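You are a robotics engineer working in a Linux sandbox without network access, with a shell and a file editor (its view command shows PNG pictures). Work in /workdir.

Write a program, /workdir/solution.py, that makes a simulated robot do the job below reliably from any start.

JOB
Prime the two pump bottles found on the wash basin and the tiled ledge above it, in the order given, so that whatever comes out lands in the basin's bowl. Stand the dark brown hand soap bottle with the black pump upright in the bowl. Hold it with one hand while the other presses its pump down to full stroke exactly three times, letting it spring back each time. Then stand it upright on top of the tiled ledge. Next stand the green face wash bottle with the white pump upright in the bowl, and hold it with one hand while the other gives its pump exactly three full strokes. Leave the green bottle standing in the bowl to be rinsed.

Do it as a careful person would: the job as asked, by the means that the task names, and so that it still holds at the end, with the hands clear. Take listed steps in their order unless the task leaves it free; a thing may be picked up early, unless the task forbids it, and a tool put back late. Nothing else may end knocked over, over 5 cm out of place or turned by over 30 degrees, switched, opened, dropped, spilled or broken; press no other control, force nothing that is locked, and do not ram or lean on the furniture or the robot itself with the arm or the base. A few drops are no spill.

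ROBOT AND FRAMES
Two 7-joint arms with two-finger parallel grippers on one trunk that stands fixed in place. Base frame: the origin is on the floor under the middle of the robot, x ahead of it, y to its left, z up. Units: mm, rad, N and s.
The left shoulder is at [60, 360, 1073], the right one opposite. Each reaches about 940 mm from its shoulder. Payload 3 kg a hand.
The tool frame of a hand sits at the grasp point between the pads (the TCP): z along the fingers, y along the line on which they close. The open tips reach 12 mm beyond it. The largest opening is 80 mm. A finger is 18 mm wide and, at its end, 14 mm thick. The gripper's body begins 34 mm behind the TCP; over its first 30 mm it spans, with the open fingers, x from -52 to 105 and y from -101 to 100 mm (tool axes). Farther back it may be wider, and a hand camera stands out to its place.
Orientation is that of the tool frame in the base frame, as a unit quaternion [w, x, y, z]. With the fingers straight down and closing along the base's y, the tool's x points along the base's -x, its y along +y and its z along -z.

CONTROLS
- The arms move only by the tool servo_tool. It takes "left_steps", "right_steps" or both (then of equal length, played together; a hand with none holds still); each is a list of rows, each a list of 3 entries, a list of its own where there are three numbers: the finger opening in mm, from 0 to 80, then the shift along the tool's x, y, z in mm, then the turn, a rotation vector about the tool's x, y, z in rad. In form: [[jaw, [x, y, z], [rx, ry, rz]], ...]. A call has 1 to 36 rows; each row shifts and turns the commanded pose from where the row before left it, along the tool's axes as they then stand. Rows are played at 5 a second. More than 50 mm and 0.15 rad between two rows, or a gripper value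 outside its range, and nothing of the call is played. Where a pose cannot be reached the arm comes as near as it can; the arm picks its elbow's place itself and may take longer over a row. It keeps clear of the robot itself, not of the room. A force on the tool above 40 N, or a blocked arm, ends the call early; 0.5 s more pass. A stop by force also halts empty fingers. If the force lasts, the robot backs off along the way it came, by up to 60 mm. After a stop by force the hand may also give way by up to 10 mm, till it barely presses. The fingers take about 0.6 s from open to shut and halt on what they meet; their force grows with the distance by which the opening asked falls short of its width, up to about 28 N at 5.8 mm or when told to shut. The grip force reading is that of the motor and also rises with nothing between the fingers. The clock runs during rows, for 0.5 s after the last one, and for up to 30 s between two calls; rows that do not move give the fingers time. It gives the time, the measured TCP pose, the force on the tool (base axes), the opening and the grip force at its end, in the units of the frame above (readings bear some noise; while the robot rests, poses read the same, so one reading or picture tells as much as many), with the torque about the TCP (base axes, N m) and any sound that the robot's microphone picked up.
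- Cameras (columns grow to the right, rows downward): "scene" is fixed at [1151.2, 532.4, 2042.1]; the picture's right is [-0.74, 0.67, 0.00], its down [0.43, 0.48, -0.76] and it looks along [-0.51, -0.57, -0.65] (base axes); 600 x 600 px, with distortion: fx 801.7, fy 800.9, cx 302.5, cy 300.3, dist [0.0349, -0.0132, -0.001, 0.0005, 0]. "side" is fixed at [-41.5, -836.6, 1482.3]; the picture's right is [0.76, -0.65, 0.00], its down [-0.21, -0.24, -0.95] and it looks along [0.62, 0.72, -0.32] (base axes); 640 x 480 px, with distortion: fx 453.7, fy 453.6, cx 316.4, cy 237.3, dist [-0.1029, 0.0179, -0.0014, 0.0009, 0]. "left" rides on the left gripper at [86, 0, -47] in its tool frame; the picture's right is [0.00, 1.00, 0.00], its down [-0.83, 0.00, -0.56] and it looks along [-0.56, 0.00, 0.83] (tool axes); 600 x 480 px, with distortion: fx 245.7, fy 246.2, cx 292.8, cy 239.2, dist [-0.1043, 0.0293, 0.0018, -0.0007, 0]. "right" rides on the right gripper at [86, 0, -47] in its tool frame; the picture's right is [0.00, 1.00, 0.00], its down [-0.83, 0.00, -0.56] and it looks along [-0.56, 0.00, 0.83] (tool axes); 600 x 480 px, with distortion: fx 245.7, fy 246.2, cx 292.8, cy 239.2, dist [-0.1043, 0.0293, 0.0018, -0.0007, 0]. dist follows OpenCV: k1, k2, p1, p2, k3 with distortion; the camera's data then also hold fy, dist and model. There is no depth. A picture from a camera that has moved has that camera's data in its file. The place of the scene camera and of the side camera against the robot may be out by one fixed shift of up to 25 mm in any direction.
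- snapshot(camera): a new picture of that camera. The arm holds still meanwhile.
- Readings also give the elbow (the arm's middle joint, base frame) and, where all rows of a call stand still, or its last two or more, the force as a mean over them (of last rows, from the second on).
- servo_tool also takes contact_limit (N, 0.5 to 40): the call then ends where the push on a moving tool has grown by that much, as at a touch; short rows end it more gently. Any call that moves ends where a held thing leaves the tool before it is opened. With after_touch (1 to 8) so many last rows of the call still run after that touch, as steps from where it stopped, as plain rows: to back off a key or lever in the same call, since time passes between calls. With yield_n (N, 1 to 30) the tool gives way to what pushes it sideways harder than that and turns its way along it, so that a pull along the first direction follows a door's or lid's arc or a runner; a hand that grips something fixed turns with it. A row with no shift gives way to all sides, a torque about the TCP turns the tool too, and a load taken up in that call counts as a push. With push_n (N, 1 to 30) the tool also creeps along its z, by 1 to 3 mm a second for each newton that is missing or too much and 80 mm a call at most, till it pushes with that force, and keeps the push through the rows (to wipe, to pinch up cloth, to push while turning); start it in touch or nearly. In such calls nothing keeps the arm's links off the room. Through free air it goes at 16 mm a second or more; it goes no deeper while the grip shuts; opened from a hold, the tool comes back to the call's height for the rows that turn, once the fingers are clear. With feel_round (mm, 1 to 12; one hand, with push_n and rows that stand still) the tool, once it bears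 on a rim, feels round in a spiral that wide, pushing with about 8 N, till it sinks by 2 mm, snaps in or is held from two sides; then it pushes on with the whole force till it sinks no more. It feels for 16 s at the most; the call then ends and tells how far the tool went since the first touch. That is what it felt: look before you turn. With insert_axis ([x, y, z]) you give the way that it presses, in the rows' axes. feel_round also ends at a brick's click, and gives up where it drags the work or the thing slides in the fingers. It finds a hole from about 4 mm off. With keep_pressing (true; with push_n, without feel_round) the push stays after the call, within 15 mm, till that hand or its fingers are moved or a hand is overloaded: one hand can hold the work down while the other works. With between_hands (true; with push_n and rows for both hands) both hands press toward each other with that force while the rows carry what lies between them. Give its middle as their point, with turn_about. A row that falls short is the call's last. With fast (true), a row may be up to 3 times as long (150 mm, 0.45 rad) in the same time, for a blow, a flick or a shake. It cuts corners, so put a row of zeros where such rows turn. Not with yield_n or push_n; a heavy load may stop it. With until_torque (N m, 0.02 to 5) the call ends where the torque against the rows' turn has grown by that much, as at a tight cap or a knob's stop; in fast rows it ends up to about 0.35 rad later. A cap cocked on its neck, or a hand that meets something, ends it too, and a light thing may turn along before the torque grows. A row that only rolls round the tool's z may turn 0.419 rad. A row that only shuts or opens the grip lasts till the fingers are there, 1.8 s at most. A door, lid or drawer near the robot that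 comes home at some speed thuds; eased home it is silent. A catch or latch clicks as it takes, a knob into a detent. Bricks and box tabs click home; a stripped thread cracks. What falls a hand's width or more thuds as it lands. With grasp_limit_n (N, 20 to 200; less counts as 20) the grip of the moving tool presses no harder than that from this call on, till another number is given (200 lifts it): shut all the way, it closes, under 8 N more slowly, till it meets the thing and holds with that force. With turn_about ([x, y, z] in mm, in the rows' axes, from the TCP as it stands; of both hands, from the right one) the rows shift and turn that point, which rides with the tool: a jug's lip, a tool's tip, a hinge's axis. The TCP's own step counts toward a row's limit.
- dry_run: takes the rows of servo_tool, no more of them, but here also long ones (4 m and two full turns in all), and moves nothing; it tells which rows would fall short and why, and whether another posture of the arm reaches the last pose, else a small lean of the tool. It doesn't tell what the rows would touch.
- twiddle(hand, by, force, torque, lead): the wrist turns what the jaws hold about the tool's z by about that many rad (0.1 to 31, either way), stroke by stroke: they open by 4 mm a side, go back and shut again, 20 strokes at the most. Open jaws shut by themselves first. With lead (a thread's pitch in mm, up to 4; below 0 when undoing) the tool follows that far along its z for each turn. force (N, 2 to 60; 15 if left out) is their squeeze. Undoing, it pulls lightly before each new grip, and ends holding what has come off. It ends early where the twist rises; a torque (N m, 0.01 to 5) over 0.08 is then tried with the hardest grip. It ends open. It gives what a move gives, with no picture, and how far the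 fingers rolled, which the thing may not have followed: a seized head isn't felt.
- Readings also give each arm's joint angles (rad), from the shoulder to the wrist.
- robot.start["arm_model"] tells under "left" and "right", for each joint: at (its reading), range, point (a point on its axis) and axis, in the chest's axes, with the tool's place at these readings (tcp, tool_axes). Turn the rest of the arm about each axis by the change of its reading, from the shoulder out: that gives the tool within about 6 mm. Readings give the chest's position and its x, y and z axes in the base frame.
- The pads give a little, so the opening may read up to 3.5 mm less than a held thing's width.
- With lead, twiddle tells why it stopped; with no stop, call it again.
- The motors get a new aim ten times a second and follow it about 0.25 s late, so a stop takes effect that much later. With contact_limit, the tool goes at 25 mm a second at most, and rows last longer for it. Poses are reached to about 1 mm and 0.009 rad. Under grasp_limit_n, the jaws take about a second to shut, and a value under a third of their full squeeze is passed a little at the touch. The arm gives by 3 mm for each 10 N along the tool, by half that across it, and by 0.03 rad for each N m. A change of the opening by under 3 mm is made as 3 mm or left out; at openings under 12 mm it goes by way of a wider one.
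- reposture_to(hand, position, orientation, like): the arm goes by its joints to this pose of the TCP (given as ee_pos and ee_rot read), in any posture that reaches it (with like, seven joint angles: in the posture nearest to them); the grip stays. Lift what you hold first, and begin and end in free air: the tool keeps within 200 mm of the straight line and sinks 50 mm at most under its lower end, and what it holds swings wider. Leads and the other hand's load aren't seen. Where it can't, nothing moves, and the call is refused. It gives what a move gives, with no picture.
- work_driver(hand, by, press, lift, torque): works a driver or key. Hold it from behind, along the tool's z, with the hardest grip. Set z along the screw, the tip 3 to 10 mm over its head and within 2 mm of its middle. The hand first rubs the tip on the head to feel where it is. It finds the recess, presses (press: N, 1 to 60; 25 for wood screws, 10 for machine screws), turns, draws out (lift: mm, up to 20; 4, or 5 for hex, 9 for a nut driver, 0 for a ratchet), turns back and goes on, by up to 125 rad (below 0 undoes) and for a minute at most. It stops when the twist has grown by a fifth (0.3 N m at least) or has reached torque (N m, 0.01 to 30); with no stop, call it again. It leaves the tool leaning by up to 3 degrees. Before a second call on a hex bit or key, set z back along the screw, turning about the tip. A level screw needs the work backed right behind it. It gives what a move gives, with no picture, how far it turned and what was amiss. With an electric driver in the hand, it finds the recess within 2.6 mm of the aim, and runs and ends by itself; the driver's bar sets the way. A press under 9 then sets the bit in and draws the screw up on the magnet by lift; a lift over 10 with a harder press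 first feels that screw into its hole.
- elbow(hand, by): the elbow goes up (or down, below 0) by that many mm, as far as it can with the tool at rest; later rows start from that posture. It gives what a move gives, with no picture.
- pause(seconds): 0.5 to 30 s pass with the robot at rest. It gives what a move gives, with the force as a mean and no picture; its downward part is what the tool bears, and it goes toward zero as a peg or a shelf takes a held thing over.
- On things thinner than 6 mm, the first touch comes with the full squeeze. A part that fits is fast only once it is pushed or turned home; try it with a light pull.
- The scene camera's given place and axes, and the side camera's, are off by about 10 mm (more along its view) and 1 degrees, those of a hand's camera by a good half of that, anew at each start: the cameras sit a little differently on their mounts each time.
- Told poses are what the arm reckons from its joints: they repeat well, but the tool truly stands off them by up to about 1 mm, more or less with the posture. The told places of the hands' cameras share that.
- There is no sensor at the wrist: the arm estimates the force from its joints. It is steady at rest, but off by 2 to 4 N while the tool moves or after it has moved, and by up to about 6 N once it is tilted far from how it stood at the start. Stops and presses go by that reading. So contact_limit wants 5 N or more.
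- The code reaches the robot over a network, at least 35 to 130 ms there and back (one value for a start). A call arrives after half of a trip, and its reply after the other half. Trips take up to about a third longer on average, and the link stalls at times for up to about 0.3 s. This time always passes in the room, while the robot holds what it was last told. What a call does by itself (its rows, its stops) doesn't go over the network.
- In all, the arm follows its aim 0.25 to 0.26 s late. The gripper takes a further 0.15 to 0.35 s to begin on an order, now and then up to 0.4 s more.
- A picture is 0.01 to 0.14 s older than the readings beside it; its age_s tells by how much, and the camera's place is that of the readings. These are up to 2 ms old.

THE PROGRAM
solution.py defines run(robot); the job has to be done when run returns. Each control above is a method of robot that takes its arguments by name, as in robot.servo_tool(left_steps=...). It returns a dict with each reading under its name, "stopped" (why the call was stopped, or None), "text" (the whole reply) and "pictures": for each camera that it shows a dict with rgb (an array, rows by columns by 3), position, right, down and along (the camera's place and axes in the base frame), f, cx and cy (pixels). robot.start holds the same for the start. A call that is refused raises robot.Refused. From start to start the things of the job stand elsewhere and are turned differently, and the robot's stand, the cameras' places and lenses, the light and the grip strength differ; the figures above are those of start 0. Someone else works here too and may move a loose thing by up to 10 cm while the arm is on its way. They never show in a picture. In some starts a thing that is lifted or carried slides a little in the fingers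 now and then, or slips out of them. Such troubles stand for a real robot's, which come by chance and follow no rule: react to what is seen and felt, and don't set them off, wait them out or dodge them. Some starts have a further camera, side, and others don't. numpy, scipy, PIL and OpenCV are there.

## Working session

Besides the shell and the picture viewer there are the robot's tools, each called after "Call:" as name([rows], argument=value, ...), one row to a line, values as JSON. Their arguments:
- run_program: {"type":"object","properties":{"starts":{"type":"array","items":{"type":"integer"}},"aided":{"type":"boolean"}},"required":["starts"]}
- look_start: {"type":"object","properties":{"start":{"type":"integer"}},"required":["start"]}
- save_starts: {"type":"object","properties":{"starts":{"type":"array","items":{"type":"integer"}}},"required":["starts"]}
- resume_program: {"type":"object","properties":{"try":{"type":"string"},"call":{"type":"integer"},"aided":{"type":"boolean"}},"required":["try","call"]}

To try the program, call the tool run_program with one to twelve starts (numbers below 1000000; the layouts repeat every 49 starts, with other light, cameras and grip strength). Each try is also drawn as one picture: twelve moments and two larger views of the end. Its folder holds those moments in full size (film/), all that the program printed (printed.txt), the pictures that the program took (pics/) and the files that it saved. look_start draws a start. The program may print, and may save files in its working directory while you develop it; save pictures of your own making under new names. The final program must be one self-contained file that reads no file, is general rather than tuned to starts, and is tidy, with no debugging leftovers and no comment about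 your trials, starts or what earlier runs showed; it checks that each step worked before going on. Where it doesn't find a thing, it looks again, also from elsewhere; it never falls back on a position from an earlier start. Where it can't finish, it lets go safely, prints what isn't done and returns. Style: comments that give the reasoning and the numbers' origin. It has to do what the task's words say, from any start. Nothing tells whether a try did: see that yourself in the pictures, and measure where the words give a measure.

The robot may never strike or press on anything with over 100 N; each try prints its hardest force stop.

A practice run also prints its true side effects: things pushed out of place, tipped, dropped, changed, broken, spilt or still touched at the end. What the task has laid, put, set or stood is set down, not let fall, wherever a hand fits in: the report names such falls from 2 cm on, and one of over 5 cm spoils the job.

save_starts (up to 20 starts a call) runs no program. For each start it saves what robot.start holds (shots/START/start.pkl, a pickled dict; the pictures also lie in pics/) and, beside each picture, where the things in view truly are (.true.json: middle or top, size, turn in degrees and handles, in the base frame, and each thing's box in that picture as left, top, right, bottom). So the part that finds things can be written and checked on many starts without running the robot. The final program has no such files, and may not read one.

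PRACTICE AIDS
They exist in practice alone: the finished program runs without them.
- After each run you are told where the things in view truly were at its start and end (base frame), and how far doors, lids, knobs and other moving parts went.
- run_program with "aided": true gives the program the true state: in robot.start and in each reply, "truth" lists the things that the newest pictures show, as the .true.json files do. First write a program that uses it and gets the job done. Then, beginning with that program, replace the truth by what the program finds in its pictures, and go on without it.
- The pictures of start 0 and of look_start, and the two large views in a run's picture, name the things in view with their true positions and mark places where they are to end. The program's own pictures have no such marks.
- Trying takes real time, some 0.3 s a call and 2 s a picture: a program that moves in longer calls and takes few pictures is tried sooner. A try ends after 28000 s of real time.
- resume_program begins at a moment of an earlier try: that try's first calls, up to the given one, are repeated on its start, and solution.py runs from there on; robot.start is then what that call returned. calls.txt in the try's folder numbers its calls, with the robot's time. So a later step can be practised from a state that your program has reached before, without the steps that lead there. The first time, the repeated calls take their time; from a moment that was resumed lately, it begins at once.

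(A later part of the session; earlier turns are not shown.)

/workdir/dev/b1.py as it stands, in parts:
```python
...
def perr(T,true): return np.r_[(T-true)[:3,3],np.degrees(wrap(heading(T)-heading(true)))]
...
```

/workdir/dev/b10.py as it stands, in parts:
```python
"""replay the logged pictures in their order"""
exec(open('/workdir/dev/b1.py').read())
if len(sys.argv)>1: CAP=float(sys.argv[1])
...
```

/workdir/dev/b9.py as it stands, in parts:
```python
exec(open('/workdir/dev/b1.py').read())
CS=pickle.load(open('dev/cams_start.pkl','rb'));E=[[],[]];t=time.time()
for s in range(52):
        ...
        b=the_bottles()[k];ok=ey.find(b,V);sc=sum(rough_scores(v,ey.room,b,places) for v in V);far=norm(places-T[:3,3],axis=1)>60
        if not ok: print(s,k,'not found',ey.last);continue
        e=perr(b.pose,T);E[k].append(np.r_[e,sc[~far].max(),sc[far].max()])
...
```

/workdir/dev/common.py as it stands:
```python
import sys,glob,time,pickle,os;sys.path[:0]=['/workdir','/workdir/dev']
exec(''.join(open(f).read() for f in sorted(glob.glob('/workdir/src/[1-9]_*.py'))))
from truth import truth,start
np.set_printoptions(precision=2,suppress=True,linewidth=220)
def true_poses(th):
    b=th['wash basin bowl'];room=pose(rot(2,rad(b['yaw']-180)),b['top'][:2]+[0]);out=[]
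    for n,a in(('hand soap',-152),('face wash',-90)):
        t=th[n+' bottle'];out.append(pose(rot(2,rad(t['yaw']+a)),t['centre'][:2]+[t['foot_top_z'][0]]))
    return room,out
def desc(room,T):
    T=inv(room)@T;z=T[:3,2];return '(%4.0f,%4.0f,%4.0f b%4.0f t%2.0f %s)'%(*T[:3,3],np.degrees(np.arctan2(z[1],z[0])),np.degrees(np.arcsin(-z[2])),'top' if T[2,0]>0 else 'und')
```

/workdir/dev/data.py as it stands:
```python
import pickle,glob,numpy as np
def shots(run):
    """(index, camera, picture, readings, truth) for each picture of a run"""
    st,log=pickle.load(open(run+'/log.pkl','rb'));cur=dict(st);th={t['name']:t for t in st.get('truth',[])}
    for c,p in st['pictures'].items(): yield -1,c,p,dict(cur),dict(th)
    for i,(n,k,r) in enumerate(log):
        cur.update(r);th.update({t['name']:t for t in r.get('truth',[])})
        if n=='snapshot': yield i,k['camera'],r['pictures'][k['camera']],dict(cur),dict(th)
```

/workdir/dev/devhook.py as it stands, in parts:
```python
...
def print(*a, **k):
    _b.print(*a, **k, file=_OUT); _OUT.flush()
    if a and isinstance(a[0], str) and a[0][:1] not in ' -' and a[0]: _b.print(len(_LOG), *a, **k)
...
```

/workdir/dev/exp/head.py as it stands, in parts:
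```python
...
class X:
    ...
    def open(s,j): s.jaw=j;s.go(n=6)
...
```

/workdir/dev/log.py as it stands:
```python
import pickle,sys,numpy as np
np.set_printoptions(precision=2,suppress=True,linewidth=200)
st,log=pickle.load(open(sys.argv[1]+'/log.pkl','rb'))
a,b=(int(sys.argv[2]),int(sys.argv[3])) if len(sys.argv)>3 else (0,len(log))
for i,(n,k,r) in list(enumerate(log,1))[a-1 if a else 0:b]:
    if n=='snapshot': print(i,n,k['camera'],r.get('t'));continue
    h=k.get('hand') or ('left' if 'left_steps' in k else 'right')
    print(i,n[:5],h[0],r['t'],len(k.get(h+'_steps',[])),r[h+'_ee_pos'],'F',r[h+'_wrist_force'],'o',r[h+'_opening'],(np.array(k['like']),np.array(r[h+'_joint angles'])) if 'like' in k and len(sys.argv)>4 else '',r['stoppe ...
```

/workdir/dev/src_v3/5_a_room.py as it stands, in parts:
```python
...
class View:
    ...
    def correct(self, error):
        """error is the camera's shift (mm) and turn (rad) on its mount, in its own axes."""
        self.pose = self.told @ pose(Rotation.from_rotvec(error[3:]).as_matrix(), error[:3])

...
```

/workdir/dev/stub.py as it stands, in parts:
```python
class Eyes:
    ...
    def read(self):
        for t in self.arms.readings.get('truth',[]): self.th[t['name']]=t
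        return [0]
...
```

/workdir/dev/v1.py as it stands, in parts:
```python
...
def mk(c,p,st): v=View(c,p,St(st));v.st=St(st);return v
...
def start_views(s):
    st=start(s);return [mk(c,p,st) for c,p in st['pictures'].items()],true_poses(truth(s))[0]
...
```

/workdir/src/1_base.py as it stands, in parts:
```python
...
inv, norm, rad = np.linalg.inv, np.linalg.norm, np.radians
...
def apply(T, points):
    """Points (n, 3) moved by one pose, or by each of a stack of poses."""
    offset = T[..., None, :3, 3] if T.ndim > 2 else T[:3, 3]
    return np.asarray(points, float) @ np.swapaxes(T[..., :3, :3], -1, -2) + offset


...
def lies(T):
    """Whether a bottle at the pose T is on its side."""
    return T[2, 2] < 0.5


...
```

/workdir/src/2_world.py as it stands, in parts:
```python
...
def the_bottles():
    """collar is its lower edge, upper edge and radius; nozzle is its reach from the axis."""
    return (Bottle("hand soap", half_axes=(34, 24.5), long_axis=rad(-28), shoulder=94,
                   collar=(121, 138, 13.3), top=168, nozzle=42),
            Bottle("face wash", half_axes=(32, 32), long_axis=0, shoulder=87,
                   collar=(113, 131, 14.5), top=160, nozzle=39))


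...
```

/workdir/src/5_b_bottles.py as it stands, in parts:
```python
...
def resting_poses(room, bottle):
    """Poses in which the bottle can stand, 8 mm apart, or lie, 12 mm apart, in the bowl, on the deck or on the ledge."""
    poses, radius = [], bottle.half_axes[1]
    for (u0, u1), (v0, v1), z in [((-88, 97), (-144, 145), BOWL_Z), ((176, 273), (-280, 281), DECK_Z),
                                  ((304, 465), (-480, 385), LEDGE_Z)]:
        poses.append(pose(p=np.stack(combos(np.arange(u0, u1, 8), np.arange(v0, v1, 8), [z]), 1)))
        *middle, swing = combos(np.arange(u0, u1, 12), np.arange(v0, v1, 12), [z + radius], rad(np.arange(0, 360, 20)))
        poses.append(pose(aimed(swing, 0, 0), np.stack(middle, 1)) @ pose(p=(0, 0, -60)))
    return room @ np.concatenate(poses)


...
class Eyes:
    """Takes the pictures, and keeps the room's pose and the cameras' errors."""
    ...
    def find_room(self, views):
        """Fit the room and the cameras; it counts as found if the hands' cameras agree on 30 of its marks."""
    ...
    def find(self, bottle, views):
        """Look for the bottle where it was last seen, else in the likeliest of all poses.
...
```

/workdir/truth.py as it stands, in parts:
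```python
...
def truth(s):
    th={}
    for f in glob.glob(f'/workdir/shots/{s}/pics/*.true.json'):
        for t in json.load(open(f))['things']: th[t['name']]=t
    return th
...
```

```bash
cd /workdir && sed -i 's/np.arange(u0, u1, 12), np.arange(v0, v1, 12)/np.arange(u0, u1, 15), np.arange(v0, v1, 15)/; s/or lie, 12 mm apart/or lie, 15 mm apart/' src/5_b_bottles.py && cat dev/b1.py dev/b10.py | head -60 && cat > dev/c1.py <<'E'
"""far find on the 52 saved starts"""
exec(open('/workdir/dev/b1.py').read())
import io,contextlib
CS=pickle.load(open('dev/cams_start.pkl','rb'));E=[[],[]];t=time.time()
for s in range(int(sys.argv[1]),52,int(sys.argv[2])):
    V,true=start_views(s);ey=Eyes.__new__(Eyes);ey.room,errs=CS[s]
    for v in V: v.correct(errs[v.camera])
    for k,T in enumerate(true_poses(truth(s))[1]):
        b=the_bottles()[k];out=io.StringIO()
        with contextlib.redirect_stdout(out): ok=ey.find(b,V)
        if not ok or lies(b.pose): print(s,k,'not found' if not ok else 'LYING',out.getvalue(),flush=True);continue
        e=perr(b.pose,T);E[k].append(np.r_[e,out.getvalue().count('fit')])
        if norm(e[:3])>12 or abs(e[3])>20: print(s,k,E[k][-1],flush=True)
print(time.time()-t)
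for k in (0,1): print(np.percentile(E[k],[0,50,100],axis=0))
E
export OMP_NUM_THREADS=1; (timeout 560 python3 dev/c1.py 0 2 > view/c1a.txt 2>&1 &) ; timeout 560 python3 dev/c1.py 1 2 > view/c1b.txt 2>&1; sleep 10; cat view/c1a.txt view/c1b.txt
```

```text
exec(open('/workdir/dev/v1.py').read().split("if __name__")[0])
from mont import mont
C=pickle.load(open('dev/cams.pkl','rb'));B=the_bottles()
def perr(T,true): return np.r_[(T-true)[:3,3],np.degrees(wrap(heading(T)-heading(true)))]
def show(P,T):
    d=P.drawn(T);im=np.stack([P.shown*.35+.65*np.minimum(d,P.colour)*P.shown,P.colour,d],-1);return (im*255).astype('u1')
def near_views(pat='runs/013*'):
    for run in sorted(glob.glob(pat)):
        for i,c,p,st,th in shots(run):
            if c not in HANDS or st[c+'_opening']<37 or st[c+'_grasp_force']>5: continue
            tool=St(st).tool(c)
            for k,T in enumerate(true_poses(th)[1]):
                q=apply(inv(tool),apply(T,(0,0,120)))
                if 15<q[2]<110 and norm(q[:2])<50 and th[B[k].name+' bottle']['tilt']<2:
                    v=mk(c,p,st);v.correct(C[run][1][c]);yield run,i,v,C[run][0],k,T,tool,q[2]
"""replay the logged pictures in their order"""
exec(open('/workdir/dev/b1.py').read())
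if len(sys.argv)>1: CAP=float(sys.argv[1])
EE={}
for run in sorted(glob.glob('runs/013*')):
    ey=Eyes.__new__(Eyes);ey.room,errs=C[run];BB=the_bottles();V0=[];parked={};last=[None,None];out=[];S=list(shots(run))
    def rep(tag,k,ok,T):
        e=perr(BB[k].pose,T) if BB[k].pose is not None else np.full(4,99.);bad=ok is False or norm(e[:3])>(4.5 if tag[0]=='N' else 7) or abs(e[3])>9
        if ok: EE.setdefault(tag[0]+'sg'[k],[]).append((norm(e[:3]),abs(e[3])))
        if bad or '-v' in sys.argv: out.append('\n   %s%s %s [%.0f,%.0f] %s'%(tag,'sg'[k],ok,norm(e[:3]),e[3],' '.join(ey.last)))
    for n,(i,c,p,st,th) in enumerate(S):
        v=mk(c,p,st);v.correct(errs[c]);TT=true_poses(th)[1]
        if i<0: V0.append(v);continue
        if V0:
            for k in(0,1): ok=ey.find(BB[k],V0);rep('F',k,ok,TT[k]);last[k]=TT[k]
            V0=[]
        if c not in HANDS or max(th[b.name+' bottle']['tilt'] for b in BB)>2: continue
        if st[c+'_grasp_force']>5 and st[c+'_opening']>5: continue
        for k,T in enumerate(TT):
            if norm(T[:3,3]-last[k][:3,3])>4 and min(abs(T[2,3]-z) for z in(BOWL_Z,DECK_Z,LEDGE_Z))<2:
                BB[k].pose=T@inv(last[k])@BB[k].pose;last[k]=T
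        if np.abs(st[c+'_joint angles']-PARKED).max()<.6 and all(st[h+'_grasp_force']<5 or st[h+'_opening']<5 for h in HANDS):
            for k in(0,1): ok=ey.follow(BB[k],[v]);rep('P%d'%i,k,ok,TT[k])
            continue
        tool=St(st).tool(c)
        for k,T in enumerate(TT):
            q=apply(inv(tool),apply(T,(0,0,120)))
            if st[c+'_opening']<30: continue
            if 15<q[2]<110 and norm(q[:2])<50: ok=ey.follow(BB[k],[v]);rep('N%d/%.0f'%(i,q[2]),k,ok,T)
            elif norm(q)<260 and n+1<len(S) and S[n+1][1]=='scene':
                w=mk(*S[n+1][1:4]);w.correct(errs['scene']);ok=ey.follow(BB[k],[v,w]);rep('S%d'%i,k,ok,T)
    print(run[14:],' '.join(out),flush=True)
for k in sorted(EE): print(k,len(EE[k]),np.percentile(EE[k],[50,90,100],axis=0).T.ravel())
12 0 [ -0.73  -0.05   0.   156.16   1.  ]
66.08551144599915
[[ -5.33  -7.92   0.    -7.36   1.  ]
 [  0.08  -2.02   0.    -0.78   1.  ]
 [  3.03   3.93   0.   156.16   3.  ]]
[[-3.64 -8.79  0.   -5.26  1.  ]
 [-1.13 -1.09  0.   -0.97  1.  ]
 [ 1.49  2.83  0.    6.21  2.  ]]
37 0 [  0.45  -1.6    0.   -41.2    1.  ]
72.60182213783264
[[ -1.61  -9.6    0.   -41.2    1.  ]
 [  0.17  -1.53   0.    -0.89   1.  ]
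 [  2.67   3.56   0.     8.19   5.  ]]
[[-3.91 -8.75  0.   -6.06  1.  ]
 [-0.75 -0.79  0.    0.39  1.  ]
 [ 2.75  4.31  0.    8.01  3.  ]]
```

```bash
cd /workdir && cat dev/v1.py | head -20; cat > dev/c2.py <<'E'
"""python3 dev/c2.py run k mx my mz px py pz  call,call,.. [call,..] : find in the first group, follow in the rest"""
exec(open('/workdir/dev/v1.py').read().split("if __name__")[0])
from data import shots
def load(run):
    S=list(shots(run));V={}
    for i,c,p,st,th in S: V.setdefault(i+1,[]).append((c,p,st))
    n=len(V[0]);first=[mk(*a) for a in V[0]]+[mk(*V[i][0]) for i in sorted(V)[1:n+1]]
    ey=Eyes.__new__(Eyes);ey.find_room(first)
    def views(ids):
        out=[mk(*V[i][0]) for i in ids]
        for v in out: v.correct(ey.errors[v.camera])
        return out
    return ey,views,V
def lerr(b,k,mid,pump):
    m=apply(b.pose,(0,0,(69,66)[k]));p=apply(b.pose,((6.2,0,161),(5,0,154))[k]);d=(p-m)-(np.array(pump)-mid)
    return 'mid',np.round(m-mid),'pump',np.round(d),'lying' if lies(b.pose) else 'STANDING'
if __name__=='__main__':
    ey,views,V=load(sys.argv[1]);k=int(sys.argv[2]);mid,pump=np.array(sys.argv[3:9],float).reshape(2,3);b=the_bottles()[k]
    for n,g in enumerate(sys.argv[9:]):
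        t=time.time();ok=(ey.follow if n else ey.find)(b,views([int(a) for a in g.split(',')]));print('\n',ok,b.pose is not None and lerr(b,k,mid,pump),'%.0f s'%(time.time()-t))
E
export OMP_NUM_THREADS=1; python3 dev/c2.py runs/014_start200 0 395 327 792 428 413 795 147,148,149,150 154 166 168 169; python3 dev/log.py runs/016_start207 133 152 | cut -c1-40 | tr '\n' ';';  python3 dev/c2.py runs/016_start207 1 404 108 797 322 142 801 133,134,135,136 140 148
```

```text
exec(open('/workdir/dev/common.py').read())
from data import shots
class St(Arms):
    def __init__(s,st): s.readings=st
def mk(c,p,st): v=View(c,p,St(st));v.st=St(st);return v
def err(room,true): D=inv(true)@room;return np.r_[apply(D,(240,-150,0))[:2]-(240,-150),np.degrees(heading(D))]
def first_views(run):
    V=[];seen=set()
    for i,c,p,st,th in shots(run):
        if i<0: V.append(mk(c,p,st));true=true_poses(th)[0]
        elif c in HANDS and c not in seen and np.abs(st[c+'_joint angles']-PARKED).max()<.45 and st[c+'_opening']>78: V.append(mk(c,p,st));seen.add(c)
    return V,true
def start_views(s):
    st=start(s);return [mk(c,p,st) for c,p in st['pictures'].items()],true_poses(truth(s))[0]
K=np.array([1,1,1,57.3,57.3,57.3])
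if __name__=='__main__':
  for name,items in(('runs',sorted(glob.glob('runs/013*'))),('shots',range(52))):
    E=[];C=[]
    for s in items:
        V,true=first_views(s) if name=='runs' else start_views(s)
  room [('sc', 65, 0), ('ri', 69, 11), ('le', 70, 12), ('si', 33, 0), ('le', 60, 16), ('ri', 49, 15), ('sc', 64, 0), ('si', 48, 0)]
    try 3.26    fit hand soap lying 5510 701:q0.74/1904,18,-45 995:q0.98/793,13,-135 1249:q0.87/2237,16,135 1156:q0.81/1717,13,135
    try 3.21    fit hand soap lying 5044 699:q0.93/1909,34,95 1068:q0.90/610,27,0 1304:q0.88/2160,31,135 1236:q0.71/1147,19,105
    try 3.09    fit hand soap lying 6571 701:q0.97/1872,45,100 1006:q0.92/990,17,-35 1256:q0.97/2399,29,140 1168:q0.89/1705,10,135
    try 2.76    fit hand soap lying 4898 700:q0.84/1750,73,135 1057:q0.87/685,54,55 1295:q0.86/2184,71,90 1224:q0.83/1150,34,-135
    try 2.64    fit hand soap lying 5660 716:q0.79/1938,56,-45 966:q0.81/986,34,135 1219:q0.92/2174,44,135 1124:q0.78/1701,31,135
    try 2.56
 True ('mid', array([ -3., -23.,  -1.]), 'pump', array([-3.,  1.,  1.]), 'lying') 6 s
    fit hand soap lying 3073 363:q0.85/3635,16,-10

 True ('mid', array([-4., -9., -1.]), 'pump', array([ 1., -0.,  1.]), 'lying') 0 s
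    fit hand soap lying 3264 354:q0.83/3913,1,-5

 True ('mid', array([-4., -8., -1.]), 'pump', array([-1.,  0.,  1.]), 'lying') 0 s
133 snapshot left None;134 snapshot right None;135 snapshot scene None;136 snapshot side None;137 servo l 302.7 11 [215.3, 195.4, 1203;138 servo l 304.9 8 [261.2, 214.0, 1217.;139 servo l 307.6 10 [424.4, 294.3, 1394;140 snapshot left None;141 servo l 315.8 7 [369.5, 289.7, 1381.;142 servo l 317.9 8 [302.8, 330.2, 1375.;143 servo l 320.5 10 [230.7, 359.9, 1404;144 servo r 352.6 8 [420.8, -263.5, 1330;145 servo r 355.2 10 [482.8, -53.9, 1166;146 servo r 358.0 10 [346.2, 148.1, 1048;147 snapshot right None;148 servo r 360.1 6 [370.9, 166.3, 948.0;149 snapshot right None;150 servo r 362.5 7 [346.0, 147.4, 1047.;151 servo r 366.3 12 [543.0, -70.5, 1226;152 servo r 368.7 9 [466.4, -256.0, 1387;  room [('sc', 70, 0), ('ri', 68, 16), ('le', 79, 16), ('si', 64, 0), ('le', 63, 16), ('ri', 54, 16), ('sc', 70, 0), ('si', 62, 0)]
    try 2.32    fit face wash lying 3854 765:q1.26/641,4,-135 867:q1.13/1051,9,-125 1205:q1.07/1742,5,-130
    try 2.16    fit face wash lying 3420 793:q1.10/674,3,135 873:q0.93/1220,18,0 1185:q0.79/1966,5,35
    try 2.00    fit face wash lying 3306 774:q1.14/559,50,160 860:q0.93/1194,41,0 1195:q0.79/1980,49,35
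    try 1.57    try 1.53    try 1.49
 True ('mid', array([-4., -1.,  2.]), 'pump', array([ 1.,  1., -1.]), 'lying') 3 s
    fit face wash lying 884 726:q1.23/721,5,0

 True ('mid', array([-1.,  1.,  2.]), 'pump', array([ 1.,  1., -1.]), 'lying') 0 sTraceback (most recent call last):
  File "/workdir/dev/c2.py", line 20, in <module>
    t=time.time();ok=(ey.follow if n else ey.find)(b,views([int(a) for a in g.split(',')]));print('\n',ok,b.pose is not None and lerr(b,k,mid,pump),'%.0f s'%(time.time()-t))
                                                     ~~~~~^^^^^^^^^^^^^^^^^^^^^^^^^^^^^^^^
  File "/workdir/dev/c2.py", line 10, in views
    out=[mk(*V[i][0]) for i in ids]
             ~^^^
KeyError: 168
Traceback (most recent call last):
  File "/workdir/dev/c2.py", line 20, in <module>
    t=time.time();ok=(ey.follow if n else ey.find)(b,views([int(a) for a in g.split(',')]));print('\n',ok,b.pose is not None and lerr(b,k,mid,pump),'%.0f s'%(time.time()-t))
                                                     ~~~~~^^^^^^^^^^^^^^^^^^^^^^^^^^^^^^^^
  File "/workdir/dev/c2.py", line 10, in views
    out=[mk(*V[i][0]) for i in ids]
             ~^^^
KeyError: 148
```

```bash
cd /workdir; ls; wc -l src/*.py
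```

```text
build.py
dev
kin.py
mont.py
ortho.py
pics
runs
shots
solution.py
src
start0
summ.py
truth.py
view
  237 src/1_base.py
  170 src/2_world.py
  375 src/3_plan.py
   69 src/4_arms.py
  156 src/5_a_room.py
  250 src/5_b_bottles.py
  331 src/6_job.py
 1588 total
```

```bash
cd /workdir; cat src/1_base.py src/2_world.py
```

```text
"""Prime two pump bottles in a wash basin with a two-armed robot.

The program finds the basin and the bottles in its pictures, and plans every
move against a model of the arms and of the fittings round the basin.  Each
bottle is stood in the bowl and let go, then held by its collar with one hand,
nozzle pointing away from that hand, while the other hand presses the pump.

Units are mm, rad and N.  Poses are 4 x 4 matrices in the base frame unless a
name or comment says otherwise.  Two more frames are used:
  room:   origin on the floor under the middle of the bowl, u towards the wall,
          v to the left along it, z up;
  bottle: origin in the middle of its foot, x along its nozzle, z up.
"""
from collections import namedtuple
from contextlib import suppress

import cv2
import numpy as np
from scipy.ndimage import map_coordinates
from scipy.optimize import least_squares, minimize
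from scipy.spatial.transform import Rotation

HANDS = ("left", "right")
OTHER = {"left": "right", "right": "left"}
UP = np.array([0.0, 0.0, 1.0])
inv, norm, rad = np.linalg.inv, np.linalg.norm, np.radians


class Setback(Exception):
    """A step went wrong in a way that a fresh look and a new plan may mend."""


class GiveUp(Exception):
    """The job can't be finished safely."""


# ---------------------------------------------------------------- geometry

def rot(axis, angle):
    """Rotation matrices about axis 0, 1 or 2, for any array of angles."""
    angle = np.asarray(angle, float)
    i, j = (axis + 1) % 3, (axis + 2) % 3
    R = np.zeros(angle.shape + (3, 3))
    R[..., axis, axis] = 1
    R[..., i, i] = R[..., j, j] = np.cos(angle)
    R[..., j, i] = np.sin(angle)
    R[..., i, j] = -R[..., j, i]
    return R


def pose(R=np.eye(3), p=(0, 0, 0)):
    R, p = np.asarray(R, float), np.asarray(p, float)
    T = np.zeros(np.broadcast_shapes(R.shape[:-2], p.shape[:-1]) + (4, 4))
    T[..., :3, :3], T[..., :3, 3], T[..., 3, 3] = R, p, 1
    return T


def shifted(T, by):
    return pose(p=by) @ T


def backed(T, mm):
    """The tool pose T drawn back along its fingers."""
    return T @ pose(p=(0, 0, -mm))


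def apply(T, points):
    """Points (n, 3) moved by one pose, or by each of a stack of poses."""
    offset = T[..., None, :3, 3] if T.ndim > 2 else T[:3, 3]
    return np.asarray(points, float) @ np.swapaxes(T[..., :3, :3], -1, -2) + offset


def unit(v):
    v = np.asarray(v, float)
    return v / norm(v, axis=-1, keepdims=True)


def wrap(angle):
    return (angle + np.pi) % (2 * np.pi) - np.pi


def heading(T):
    return np.arctan2(T[..., 1, 0], T[..., 0, 0])


def lies(T):
    """Whether a bottle at the pose T is on its side."""
    return T[2, 2] < 0.5


def turn_between(A, B):
    """Rotation vector, in base axes, that takes pose A to pose B by less than half a turn."""
    R = B[..., :3, :3] @ np.swapaxes(A[..., :3, :3], -1, -2)
    axis = np.stack([R[..., 2, 1] - R[..., 1, 2], R[..., 0, 2] - R[..., 2, 0], R[..., 1, 0] - R[..., 0, 1]], -1)
    length = norm(axis, axis=-1, keepdims=True) + 1e-12
    return axis / length * np.arctan2(length, np.trace(R, axis1=-2, axis2=-1)[..., None] - 1)


def span(A, B):
    """Length of the way between two poses; a turn of 1 rad counts as 250 mm."""
    return max(norm(B[:3, 3] - A[:3, 3]), 250 * norm(turn_between(A, B)))


def between(A, B, count):
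    """count evenly spaced poses on the straight way from A (left out) to B."""
    turn = Rotation.from_rotvec(turn_between(A, B) / count).as_matrix()
    shift, poses = (B[..., :3, 3] - A[..., :3, 3]) / count, [A]
    for _ in range(count):
        poses.append(pose(turn @ poses[-1][..., :3, :3], poses[-1][..., :3, 3] + shift))
    return poses[1:]


def combos(*values):
    """Every combination of the values, as one flat array for each."""
    return [a.ravel() for a in np.meshgrid(*values, indexing="ij")]


def ring(radius, z, count):
    a = np.arange(count) * 2 * np.pi / count
    return np.c_[radius * np.cos(a), radius * np.sin(a), np.full(count, z)]


# -------------------------------------------------------------- kinematics
# Link lengths and joint ranges are those of robot.start["arm_model"], written as
# modified Denavit-Hartenberg rows (a, d, alpha) for the right arm.  The left arm
# is its mirror image at the same joint readings.

LINKS = [pose(rot(0, rad(alpha))) @ pose(p=(a, 0, d)) for a, d, alpha in
         [(0, 333, 0), (0, 0, -90), (0, 316, 90), (82.5, 0, 90), (-82.5, 384, -90), (0, 0, 90), (88, 0, 90)]]
FLANGE = pose(rot(2, 0.75 * np.pi), (0, 0, 207))
FOOT = pose(p=(60, -360, 740))
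SHOULDER = (FOOT @ LINKS[0])[:3, 3]
MIRROR = np.diag([1.0, -1, 1, 1])
Q_SIGN = np.array([1.0, 1, 1, -1, 1, -1, 1])
Q_ZERO = np.array([0, 0, 0, 0, 0, np.pi, np.pi / 4])
# The elbow is straight at 0.47 rad, so that is taken as its lower end.
Q_LOW = np.array([-2.86, -1.72, -2.86, 0.47, -2.86, -0.57, -3.64])
Q_HIGH = np.array([2.86, 1.72, 2.86, 3.03, 2.86, 3.12, 2.07])
JOINT_ROOM = 0.17       # plans keep this far from the ends, since the arm may stray from the foreseen posture


def frames(hand, q):
    """Poses (n, 9, 4, 4) of the foot, the seven links and the tool."""
    angles = np.atleast_2d(q) * Q_SIGN + Q_ZERO
    F = np.empty((len(angles), 9, 4, 4))
    F[:, 0] = FOOT
    for i in range(7):
        F[:, i + 1] = F[:, i] @ LINKS[i] @ pose(rot(2, angles[:, i]))
    F[:, 8] = F[:, 7] @ FLANGE
    if hand == "left":
        F = MIRROR @ F
        F[:, 8] = F[:, 8] @ MIRROR
    return F


def tool_pose(hand, q):
    return frames(hand, q)[0, 8]


def joint_room(q):
    return np.minimum(q - Q_LOW, Q_HIGH - q).min(-1)


def postures(hand, T, rng, samples=24):
    """Joint readings that reach the tool poses T (n, 4, 4), and the index of each one's pose.

    With the last joint fixed the arm has a closed solution: the wrist's distance from
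    the shoulder gives the elbow, its direction the joints 5 and 6, the rest the shoulder.
    """
    if hand == "left":
        T = MIRROR @ T @ MIRROR
    spread = (np.arange(samples) + rng.random((len(T), 1))) / samples
    t7 = Q_LOW[6] + spread * (Q_HIGH[6] - Q_LOW[6]) + Q_ZERO[6]
    wrist = T[:, None] @ inv(FLANGE) @ pose(rot(2, -t7)) @ inv(LINKS[6])
    d = np.einsum("...ji,...j->...i", wrist[..., :3, :3], SHOULDER - wrist[..., :3, 3])
    x, y, z = np.moveaxis(d, -1, 0)
    upper, fore, offset = 316, 384, 82.5
    a, b = np.hypot(upper, offset), np.hypot(fore, offset)
    found = []
    with np.errstate(invalid="ignore", divide="ignore"):
        t4 = -(np.arctan2(offset, upper) + np.arctan2(offset, fore)
               + np.arccos(((d * d).sum(-1) - a * a - b * b) / (2 * a * b)))
        across = offset - offset * np.cos(t4) - upper * np.sin(t4)
        lean = np.arcsin((offset * np.sin(t4) - upper * np.cos(t4) - fore) / np.hypot(x, y))
        for t6 in (lean, np.pi - lean):
            t6 = (t6 - np.arctan2(y, x) + 1) % (2 * np.pi) - 1
            t5 = np.arctan2(z / across, (np.cos(t6) * x - np.sin(t6) * y) / across)
            R = wrist[..., :3, :3]
            for link, angle in ((5, t6), (4, t5), (3, t4)):
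                R = R @ rot(2, -angle) @ LINKS[link][:3, :3].T
            for k in (1, -1):
                angles = [np.arctan2(k * R[..., 1, 2], k * R[..., 0, 2]), k * np.arccos(R[..., 2, 2]),
                          np.arctan2(k * R[..., 2, 1], -k * R[..., 2, 0]), t4, t5, t6, t7]
                found.append((np.stack(angles, -1) - Q_ZERO) * Q_SIGN)
    Q = np.concatenate(found, 1)
    usable = joint_room(Q) > JOINT_ROOM
    return Q[usable], np.nonzero(usable)[0]


def jacobian(q):
    """The right tool's poses, and its motion (n, 7, 6) for each joint; 300 mm count as 1 rad."""
    F = frames("right", q)
    axes = F[:, 1:8, :3, 2] * Q_SIGN[:, None]
    return F[:, 8], np.concatenate([np.cross(axes, F[:, 8:, :3, 3] - F[:, 1:8, :3, 3]) / 300, axes], 2)


def least_change(J, motion):
    return (J @ np.linalg.solve(np.swapaxes(J, 1, 2) @ J + 1e-4 * np.eye(6), motion[..., None]))[..., 0]


def follow(hand, q, way, counts):
    """Foresee the joints while servo_tool takes the tool straight from pose to pose of way.

    servo_tool makes the least joint change for each bit of the way; this does the same in
    counts steps to a leg, by the midpoint rule.  It takes n start postures and n poses for each
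    leg.  Returns the joints (n, steps, 7) and, for each start, the least room to a joint's end,
    which is below 0 where the arm can't follow.
    """
    if hand == "left":
        way = [MIRROR @ T @ MIRROR for T in way]
    q = np.array(np.broadcast_to(q, (len(way[0]), 7)))
    last, track, room = frames("right", q)[:, 8], [q], np.full(len(q), np.inf)
    for goal, count in zip(way, counts):
        for T in between(last, goal, count):
            q, live = q.copy(), np.nonzero(room > 0)[0]
            if len(live):
                here, J = jacobian(q[live])
                miss = np.c_[(T[live, :3, 3] - here[:, :3, 3]) / 300, turn_between(here, T[live])]
                first = least_change(J, miss)
                step = least_change(jacobian(q[live] + first / 2)[1], miss)
                q[live] += step
                # Near a singular posture the two guesses differ, or the joints have to race.
                wild = (norm(step - first, axis=1) > 0.12) | (norm(step, axis=1) > 5 * norm(miss, axis=1) + 0.02)
                room[live] = np.minimum(room[live], np.where(wild, -1, joint_room(q[live])))
            track.append(q)
        last = goal
    return np.stack(track, 1), room

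# ------------------------------------------------------- shapes and clearance
# The robot and the bottles are covered with balls (x, y, z, radius), the fittings with
# boxes and upright posts.  Sizes were measured in close pictures, the bowl's by touch.

# Balls in the links' frames, some 8 mm larger than the links.
LINK_BALLS = {
    0: [(0, 0, 70, 85), (-80, 0, 50, 85)],
    1: [(0, -75, 0, 62), (0, -20, 0, 64), (0, 0, -130, 68)],
    2: [(0, 0, 20, 64), (0, 0, 75, 62), (0, -80, 15, 66), (0, -155, 0, 66)],
    3: [(0, 0, -85, 66), (40, 25, -30, 64), (82, 58, 0, 62), (82, 10, 0, 63)],
    4: [(0, 0, 10, 63), (0, 0, 58, 62), (-45, 40, 25, 64), (-82, 85, 0, 66)],
    5: [(0, 0, -220, 65), (0, 45, -180, 56), (0, 75, -140, 44), (0, 85, -100, 42), (0, 90, -55, 46),
        (0, 82, 0, 57), (0, 35, 0, 57)],
    6: [(0, 0, 5, 56), (45, 10, 5, 56), (88, 42, 0, 54), (88, 5, 0, 53), (88, -28, 0, 52)],
    7: [(0, 0, 72, 51), (42, 42, 83, 36)]}
ARM_LINK = np.array([link for link, balls in LINK_BALLS.items() for _ in balls])
ARM_BALLS = np.array([ball for balls in LINK_BALLS.values() for ball in balls], float)
# The gripper's body tapers to a palm 32 mm thick; then its camera, the camera's stalk,
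# and the box on the other side.
PALM_BALLS = np.array(
    [(x, y, -45.5, 12) for x in (-5, 5) for y in np.linspace(-89, 89, 16)]
    + [(0, y, -64, 24) for y in np.linspace(-78, 78, 9)]
    + [(0, y, -88, 33 - abs(y) / 9) for y in np.linspace(-78, 78, 7)]
    + [(0, y, -110, 24) for y in (-75, 75)]
    + [(92, 0, -66, 23), (68, 0, -79, 11), (50, 0, -86, 11), (-38, 0, -55, 21), (-38, 0, -72, 21)])
# One finger, with y counted from the face of its pad.
FINGER_BALLS = np.array([(-3, 7, 5, 7), (3, 7, 5, 7), (-3, 7, -3, 7), (3, 7, -3, 7), (-3, 12, -12, 8),
                         (3, 12, -12, 8), (0, 15, -21, 11), (0, 15, -30, 11.5)])


def hand_balls(jaw):
    finger = FINGER_BALLS + (0, jaw / 2, 0, 0)
    return np.r_[PALM_BALLS, finger, finger * (1, -1, 1, 1)]


def moved(T, balls):
    centres = apply(T, balls[:, :3])
    return np.concatenate([centres, np.broadcast_to(balls[:, 3:], centres.shape[:-1] + (1,))], -1)


def arm_balls(F):
    links = F[:, ARM_LINK, :3]
    centres = np.einsum("nsij,sj->nsi", links[..., :3], ARM_BALLS[:, :3]) + links[..., 3]
    return np.concatenate([centres, np.broadcast_to(ARM_BALLS[:, 3:], centres.shape[:-1] + (1,))], -1)


def robot_balls(hand, q, jaw):
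    F = frames(hand, q)
    return np.concatenate([arm_balls(F), moved(F[:, 8], hand_balls(jaw))], 1)


def ball_gap(A, B):
    """Least gap between each set of balls in A (n, a, 4) and the balls B (b, 4) or (n, b, 4)."""
    A, B = A.astype("f4"), B.astype("f4")
    a, b = A[..., :3], B[..., :3]
    square = (a * a).sum(-1)[..., None] + (b * b).sum(-1)[..., None, :] - 2 * a @ np.swapaxes(b, -1, -2)
    return ((np.sqrt(np.abs(square)) - B[..., None, :, 3]).min(-1) - A[..., 3]).min(-1)


def box(u0, u1, v0, v1, z0, z1):
    """A solid is its middle, its half sizes and the radius by which its plan is rounded out."""
    return (u0 + u1) / 2, (v0 + v1) / 2, (z0 + z1) / 2, (u1 - u0) / 2, (v1 - v0) / 2, (z1 - z0) / 2, 0


def post(u, v, radius, z0, z1):
    return u, v, (z0 + z1) / 2, 0, 0, (z1 - z0) / 2, radius


def solid_gap(centres, radii, solids):
    """Least gap between each set of balls (n, a) and the solids."""
    centres, solids = centres.astype("f4"), solids.astype("f4")
    u, v, z = (np.maximum(np.abs(centres[..., i, None] - solids[:, i]) - solids[:, 3 + i], 0) for i in range(3))
    flat = np.maximum(np.sqrt(u * u + v * v) - solids[:, 6], 0)
    return (np.sqrt((flat * flat + z * z).min(-1)) - radii).min(-1)


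BOWL_Z, DECK_Z, LEDGE_Z = 766.5, 880.0, 1195.0      # the three levels on which bottles stand
WALL_U = 290.0                                      # the tiled wall, and the ledge's front edge
DRAIN = np.array([35.0, 0.0])
FITTINGS = np.array([
    box(WALL_U, 900, -1150, 412, 0, LEDGE_Z), box(495, 900, -2000, 2000, 0, 2500),
    box(455, 900, -300, 330, 1270, 2100),           # mirror
    box(290, 900, 360, 1600, 1270, 2200),           # wall cabinet with its handles
    box(-290, 900, 470, 2000, 0, 895), box(20, 900, 510, 2000, 0, 1170),    # counter, things on it
    box(-150, 900, -1500, -1000, 0, 2500),          # shower curtain
    box(275, 900, -740, -480, 900, 1150),           # flush plate
    # The basin: its floor, and its sloping sides as two steps, the upper one being rim and deck.
    box(-197, 290, -300, 300, 600, BOWL_Z),
    box(-197, -110, -300, 300, 600, 820), box(105, 290, -300, 300, 600, 820),
    box(-197, 290, -300, -165, 600, 820), box(-197, 290, 165, 300, 600, 820),
    box(-197, -145, -300, 300, 600, DECK_Z), box(135, 290, -300, 300, 600, DECK_Z),
    box(-197, 290, -300, -230, 600, DECK_Z), box(-197, 290, 230, 300, 600, DECK_Z),
    # The tap's body, spout and lever, and the plug on the deck.
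    post(238, 12, 23, 880, 1015), box(125, 238, -6, 30, 932, 963), box(150, 238, -2, 26, 1005, 1018),
    post(240, 245, 28, 880, 910),
    # What stands at the ledge's two ends: spray bottle, boxes, basket and plaster box.
    post(436, -269, 17, 1195, 1293), box(400, 500, -432, -322, 1195, 1305),
    box(325, 500, -1150, -535, 1195, 1420), box(330, 400, 290, 405, 1195, 1270)])
# In the base frame: the robot's own table and mast, and the room behind it, which no camera shows.
ROBOT_STAND = np.array([box(-200, 165, -480, 480, 680, 740), box(-175, -65, -55, 55, 740, 1750),
                        box(-2000, -330, -2000, 2000, 0, 2500)])


class Bottle:
    """Shape of one pump bottle, in the bottle frame, and where it was last seen."""

    STROKE = 11.0

    def __init__(self, name, half_axes, long_axis, shoulder, collar, top, nozzle):
        self.name, self.half_axes, self.long_axis = name, half_axes, long_axis
        self.shoulder, self.collar, self.top, self.nozzle = shoulder, collar, top, nozzle
        self.middle, self.pose, self.doubts, self.seen_by = top / 2 * UP, None, None, []
        (long, short), (low, high, neck) = half_axes, collar
        oval = rot(2, long_axis)
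        columns = [oval @ (x, 0, 0) for x in {long - short, short - long}]
        self.body_balls = np.array(
            [(*(c + (0, 0, z)), short) for c in columns for z in np.linspace(short, low + 1 - short, 5)]
            + [(*(oval @ (p * (long - 8, short - 8, 1))), 8) for p in ring(1, 8, 8)]
            + [(0, 0, (low + high) / 2, neck)])
        self.pump_balls = np.array(
            [(0, 0, top - 9, 9)] + [(*p, 5.5) for p in ring(neck - 6.5, top - 5, 6)]
            + [(f * nozzle, 0, top - drop, 4.5) for f, drop in ((0.45, 4), (0.6, 4), (0.76, 5), (0.92, 9))])
        self.balls = np.r_[self.body_balls, self.pump_balls]


def the_bottles():
    """collar is its lower edge, upper edge and radius; nozzle is its reach from the axis."""
    return (Bottle("hand soap", half_axes=(34, 24.5), long_axis=rad(-28), shoulder=94,
                   collar=(121, 138, 13.3), top=168, nozzle=42),
            Bottle("face wash", half_axes=(32, 32), long_axis=0, shoulder=87,
                   collar=(113, 131, 14.5), top=160, nozzle=39))


class Obstacles:
    """The fittings, at the room's pose, and some balls: bottles and an arm that stands still."""

    def __init__(self, room, *balls):
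        self.room, self.to_room = room, inv(room)
        self.balls = np.concatenate([np.array([[0, 0, 0, 1.0]]), *balls])

    def plus(self, *balls):
        return Obstacles(self.room, self.balls, *balls)

    def gap(self, balls):
        """Least gap for each set of balls (n, a, 4); in batches, which keeps the arrays small."""
        gaps = [np.empty(0)]
        for i in range(0, len(balls), 64):
            B = balls[i:i + 64]
            centres, radii = B[..., :3], B[..., 3]
            gaps.append(np.minimum.reduce([solid_gap(centres @ self.to_room[:3, :3].T + self.to_room[:3, 3], radii, FITTINGS),
                                           solid_gap(centres, radii, ROBOT_STAND), ball_gap(B, self.balls)]))
        return np.concatenate(gaps)

    def hand_gap(self, T, jaw):
        return self.gap(moved(T, hand_balls(jaw)))

    def arm_gap(self, hand, q, load=None):
        """Gap of the links to the obstacles, and of wrist, gripper and load to their own arm."""
        F = frames(hand, q)
        arm = arm_balls(F)
        front = [arm[:, ARM_LINK >= 6], moved(F[:, 8], PALM_BALLS[32:])]
        if load is not None:
            front.append(moved(F[:, 8], load))
        own = ball_gap(np.concatenate(front, 1), arm[:, ARM_LINK <= 3])
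        return np.minimum(self.gap(arm[:, ARM_LINK >= 2]), own)

    def whole_gap(self, hand, q, jaw):
        return np.minimum(self.arm_gap(hand, q), self.hand_gap(frames(hand, q)[:, 8], jaw))
```

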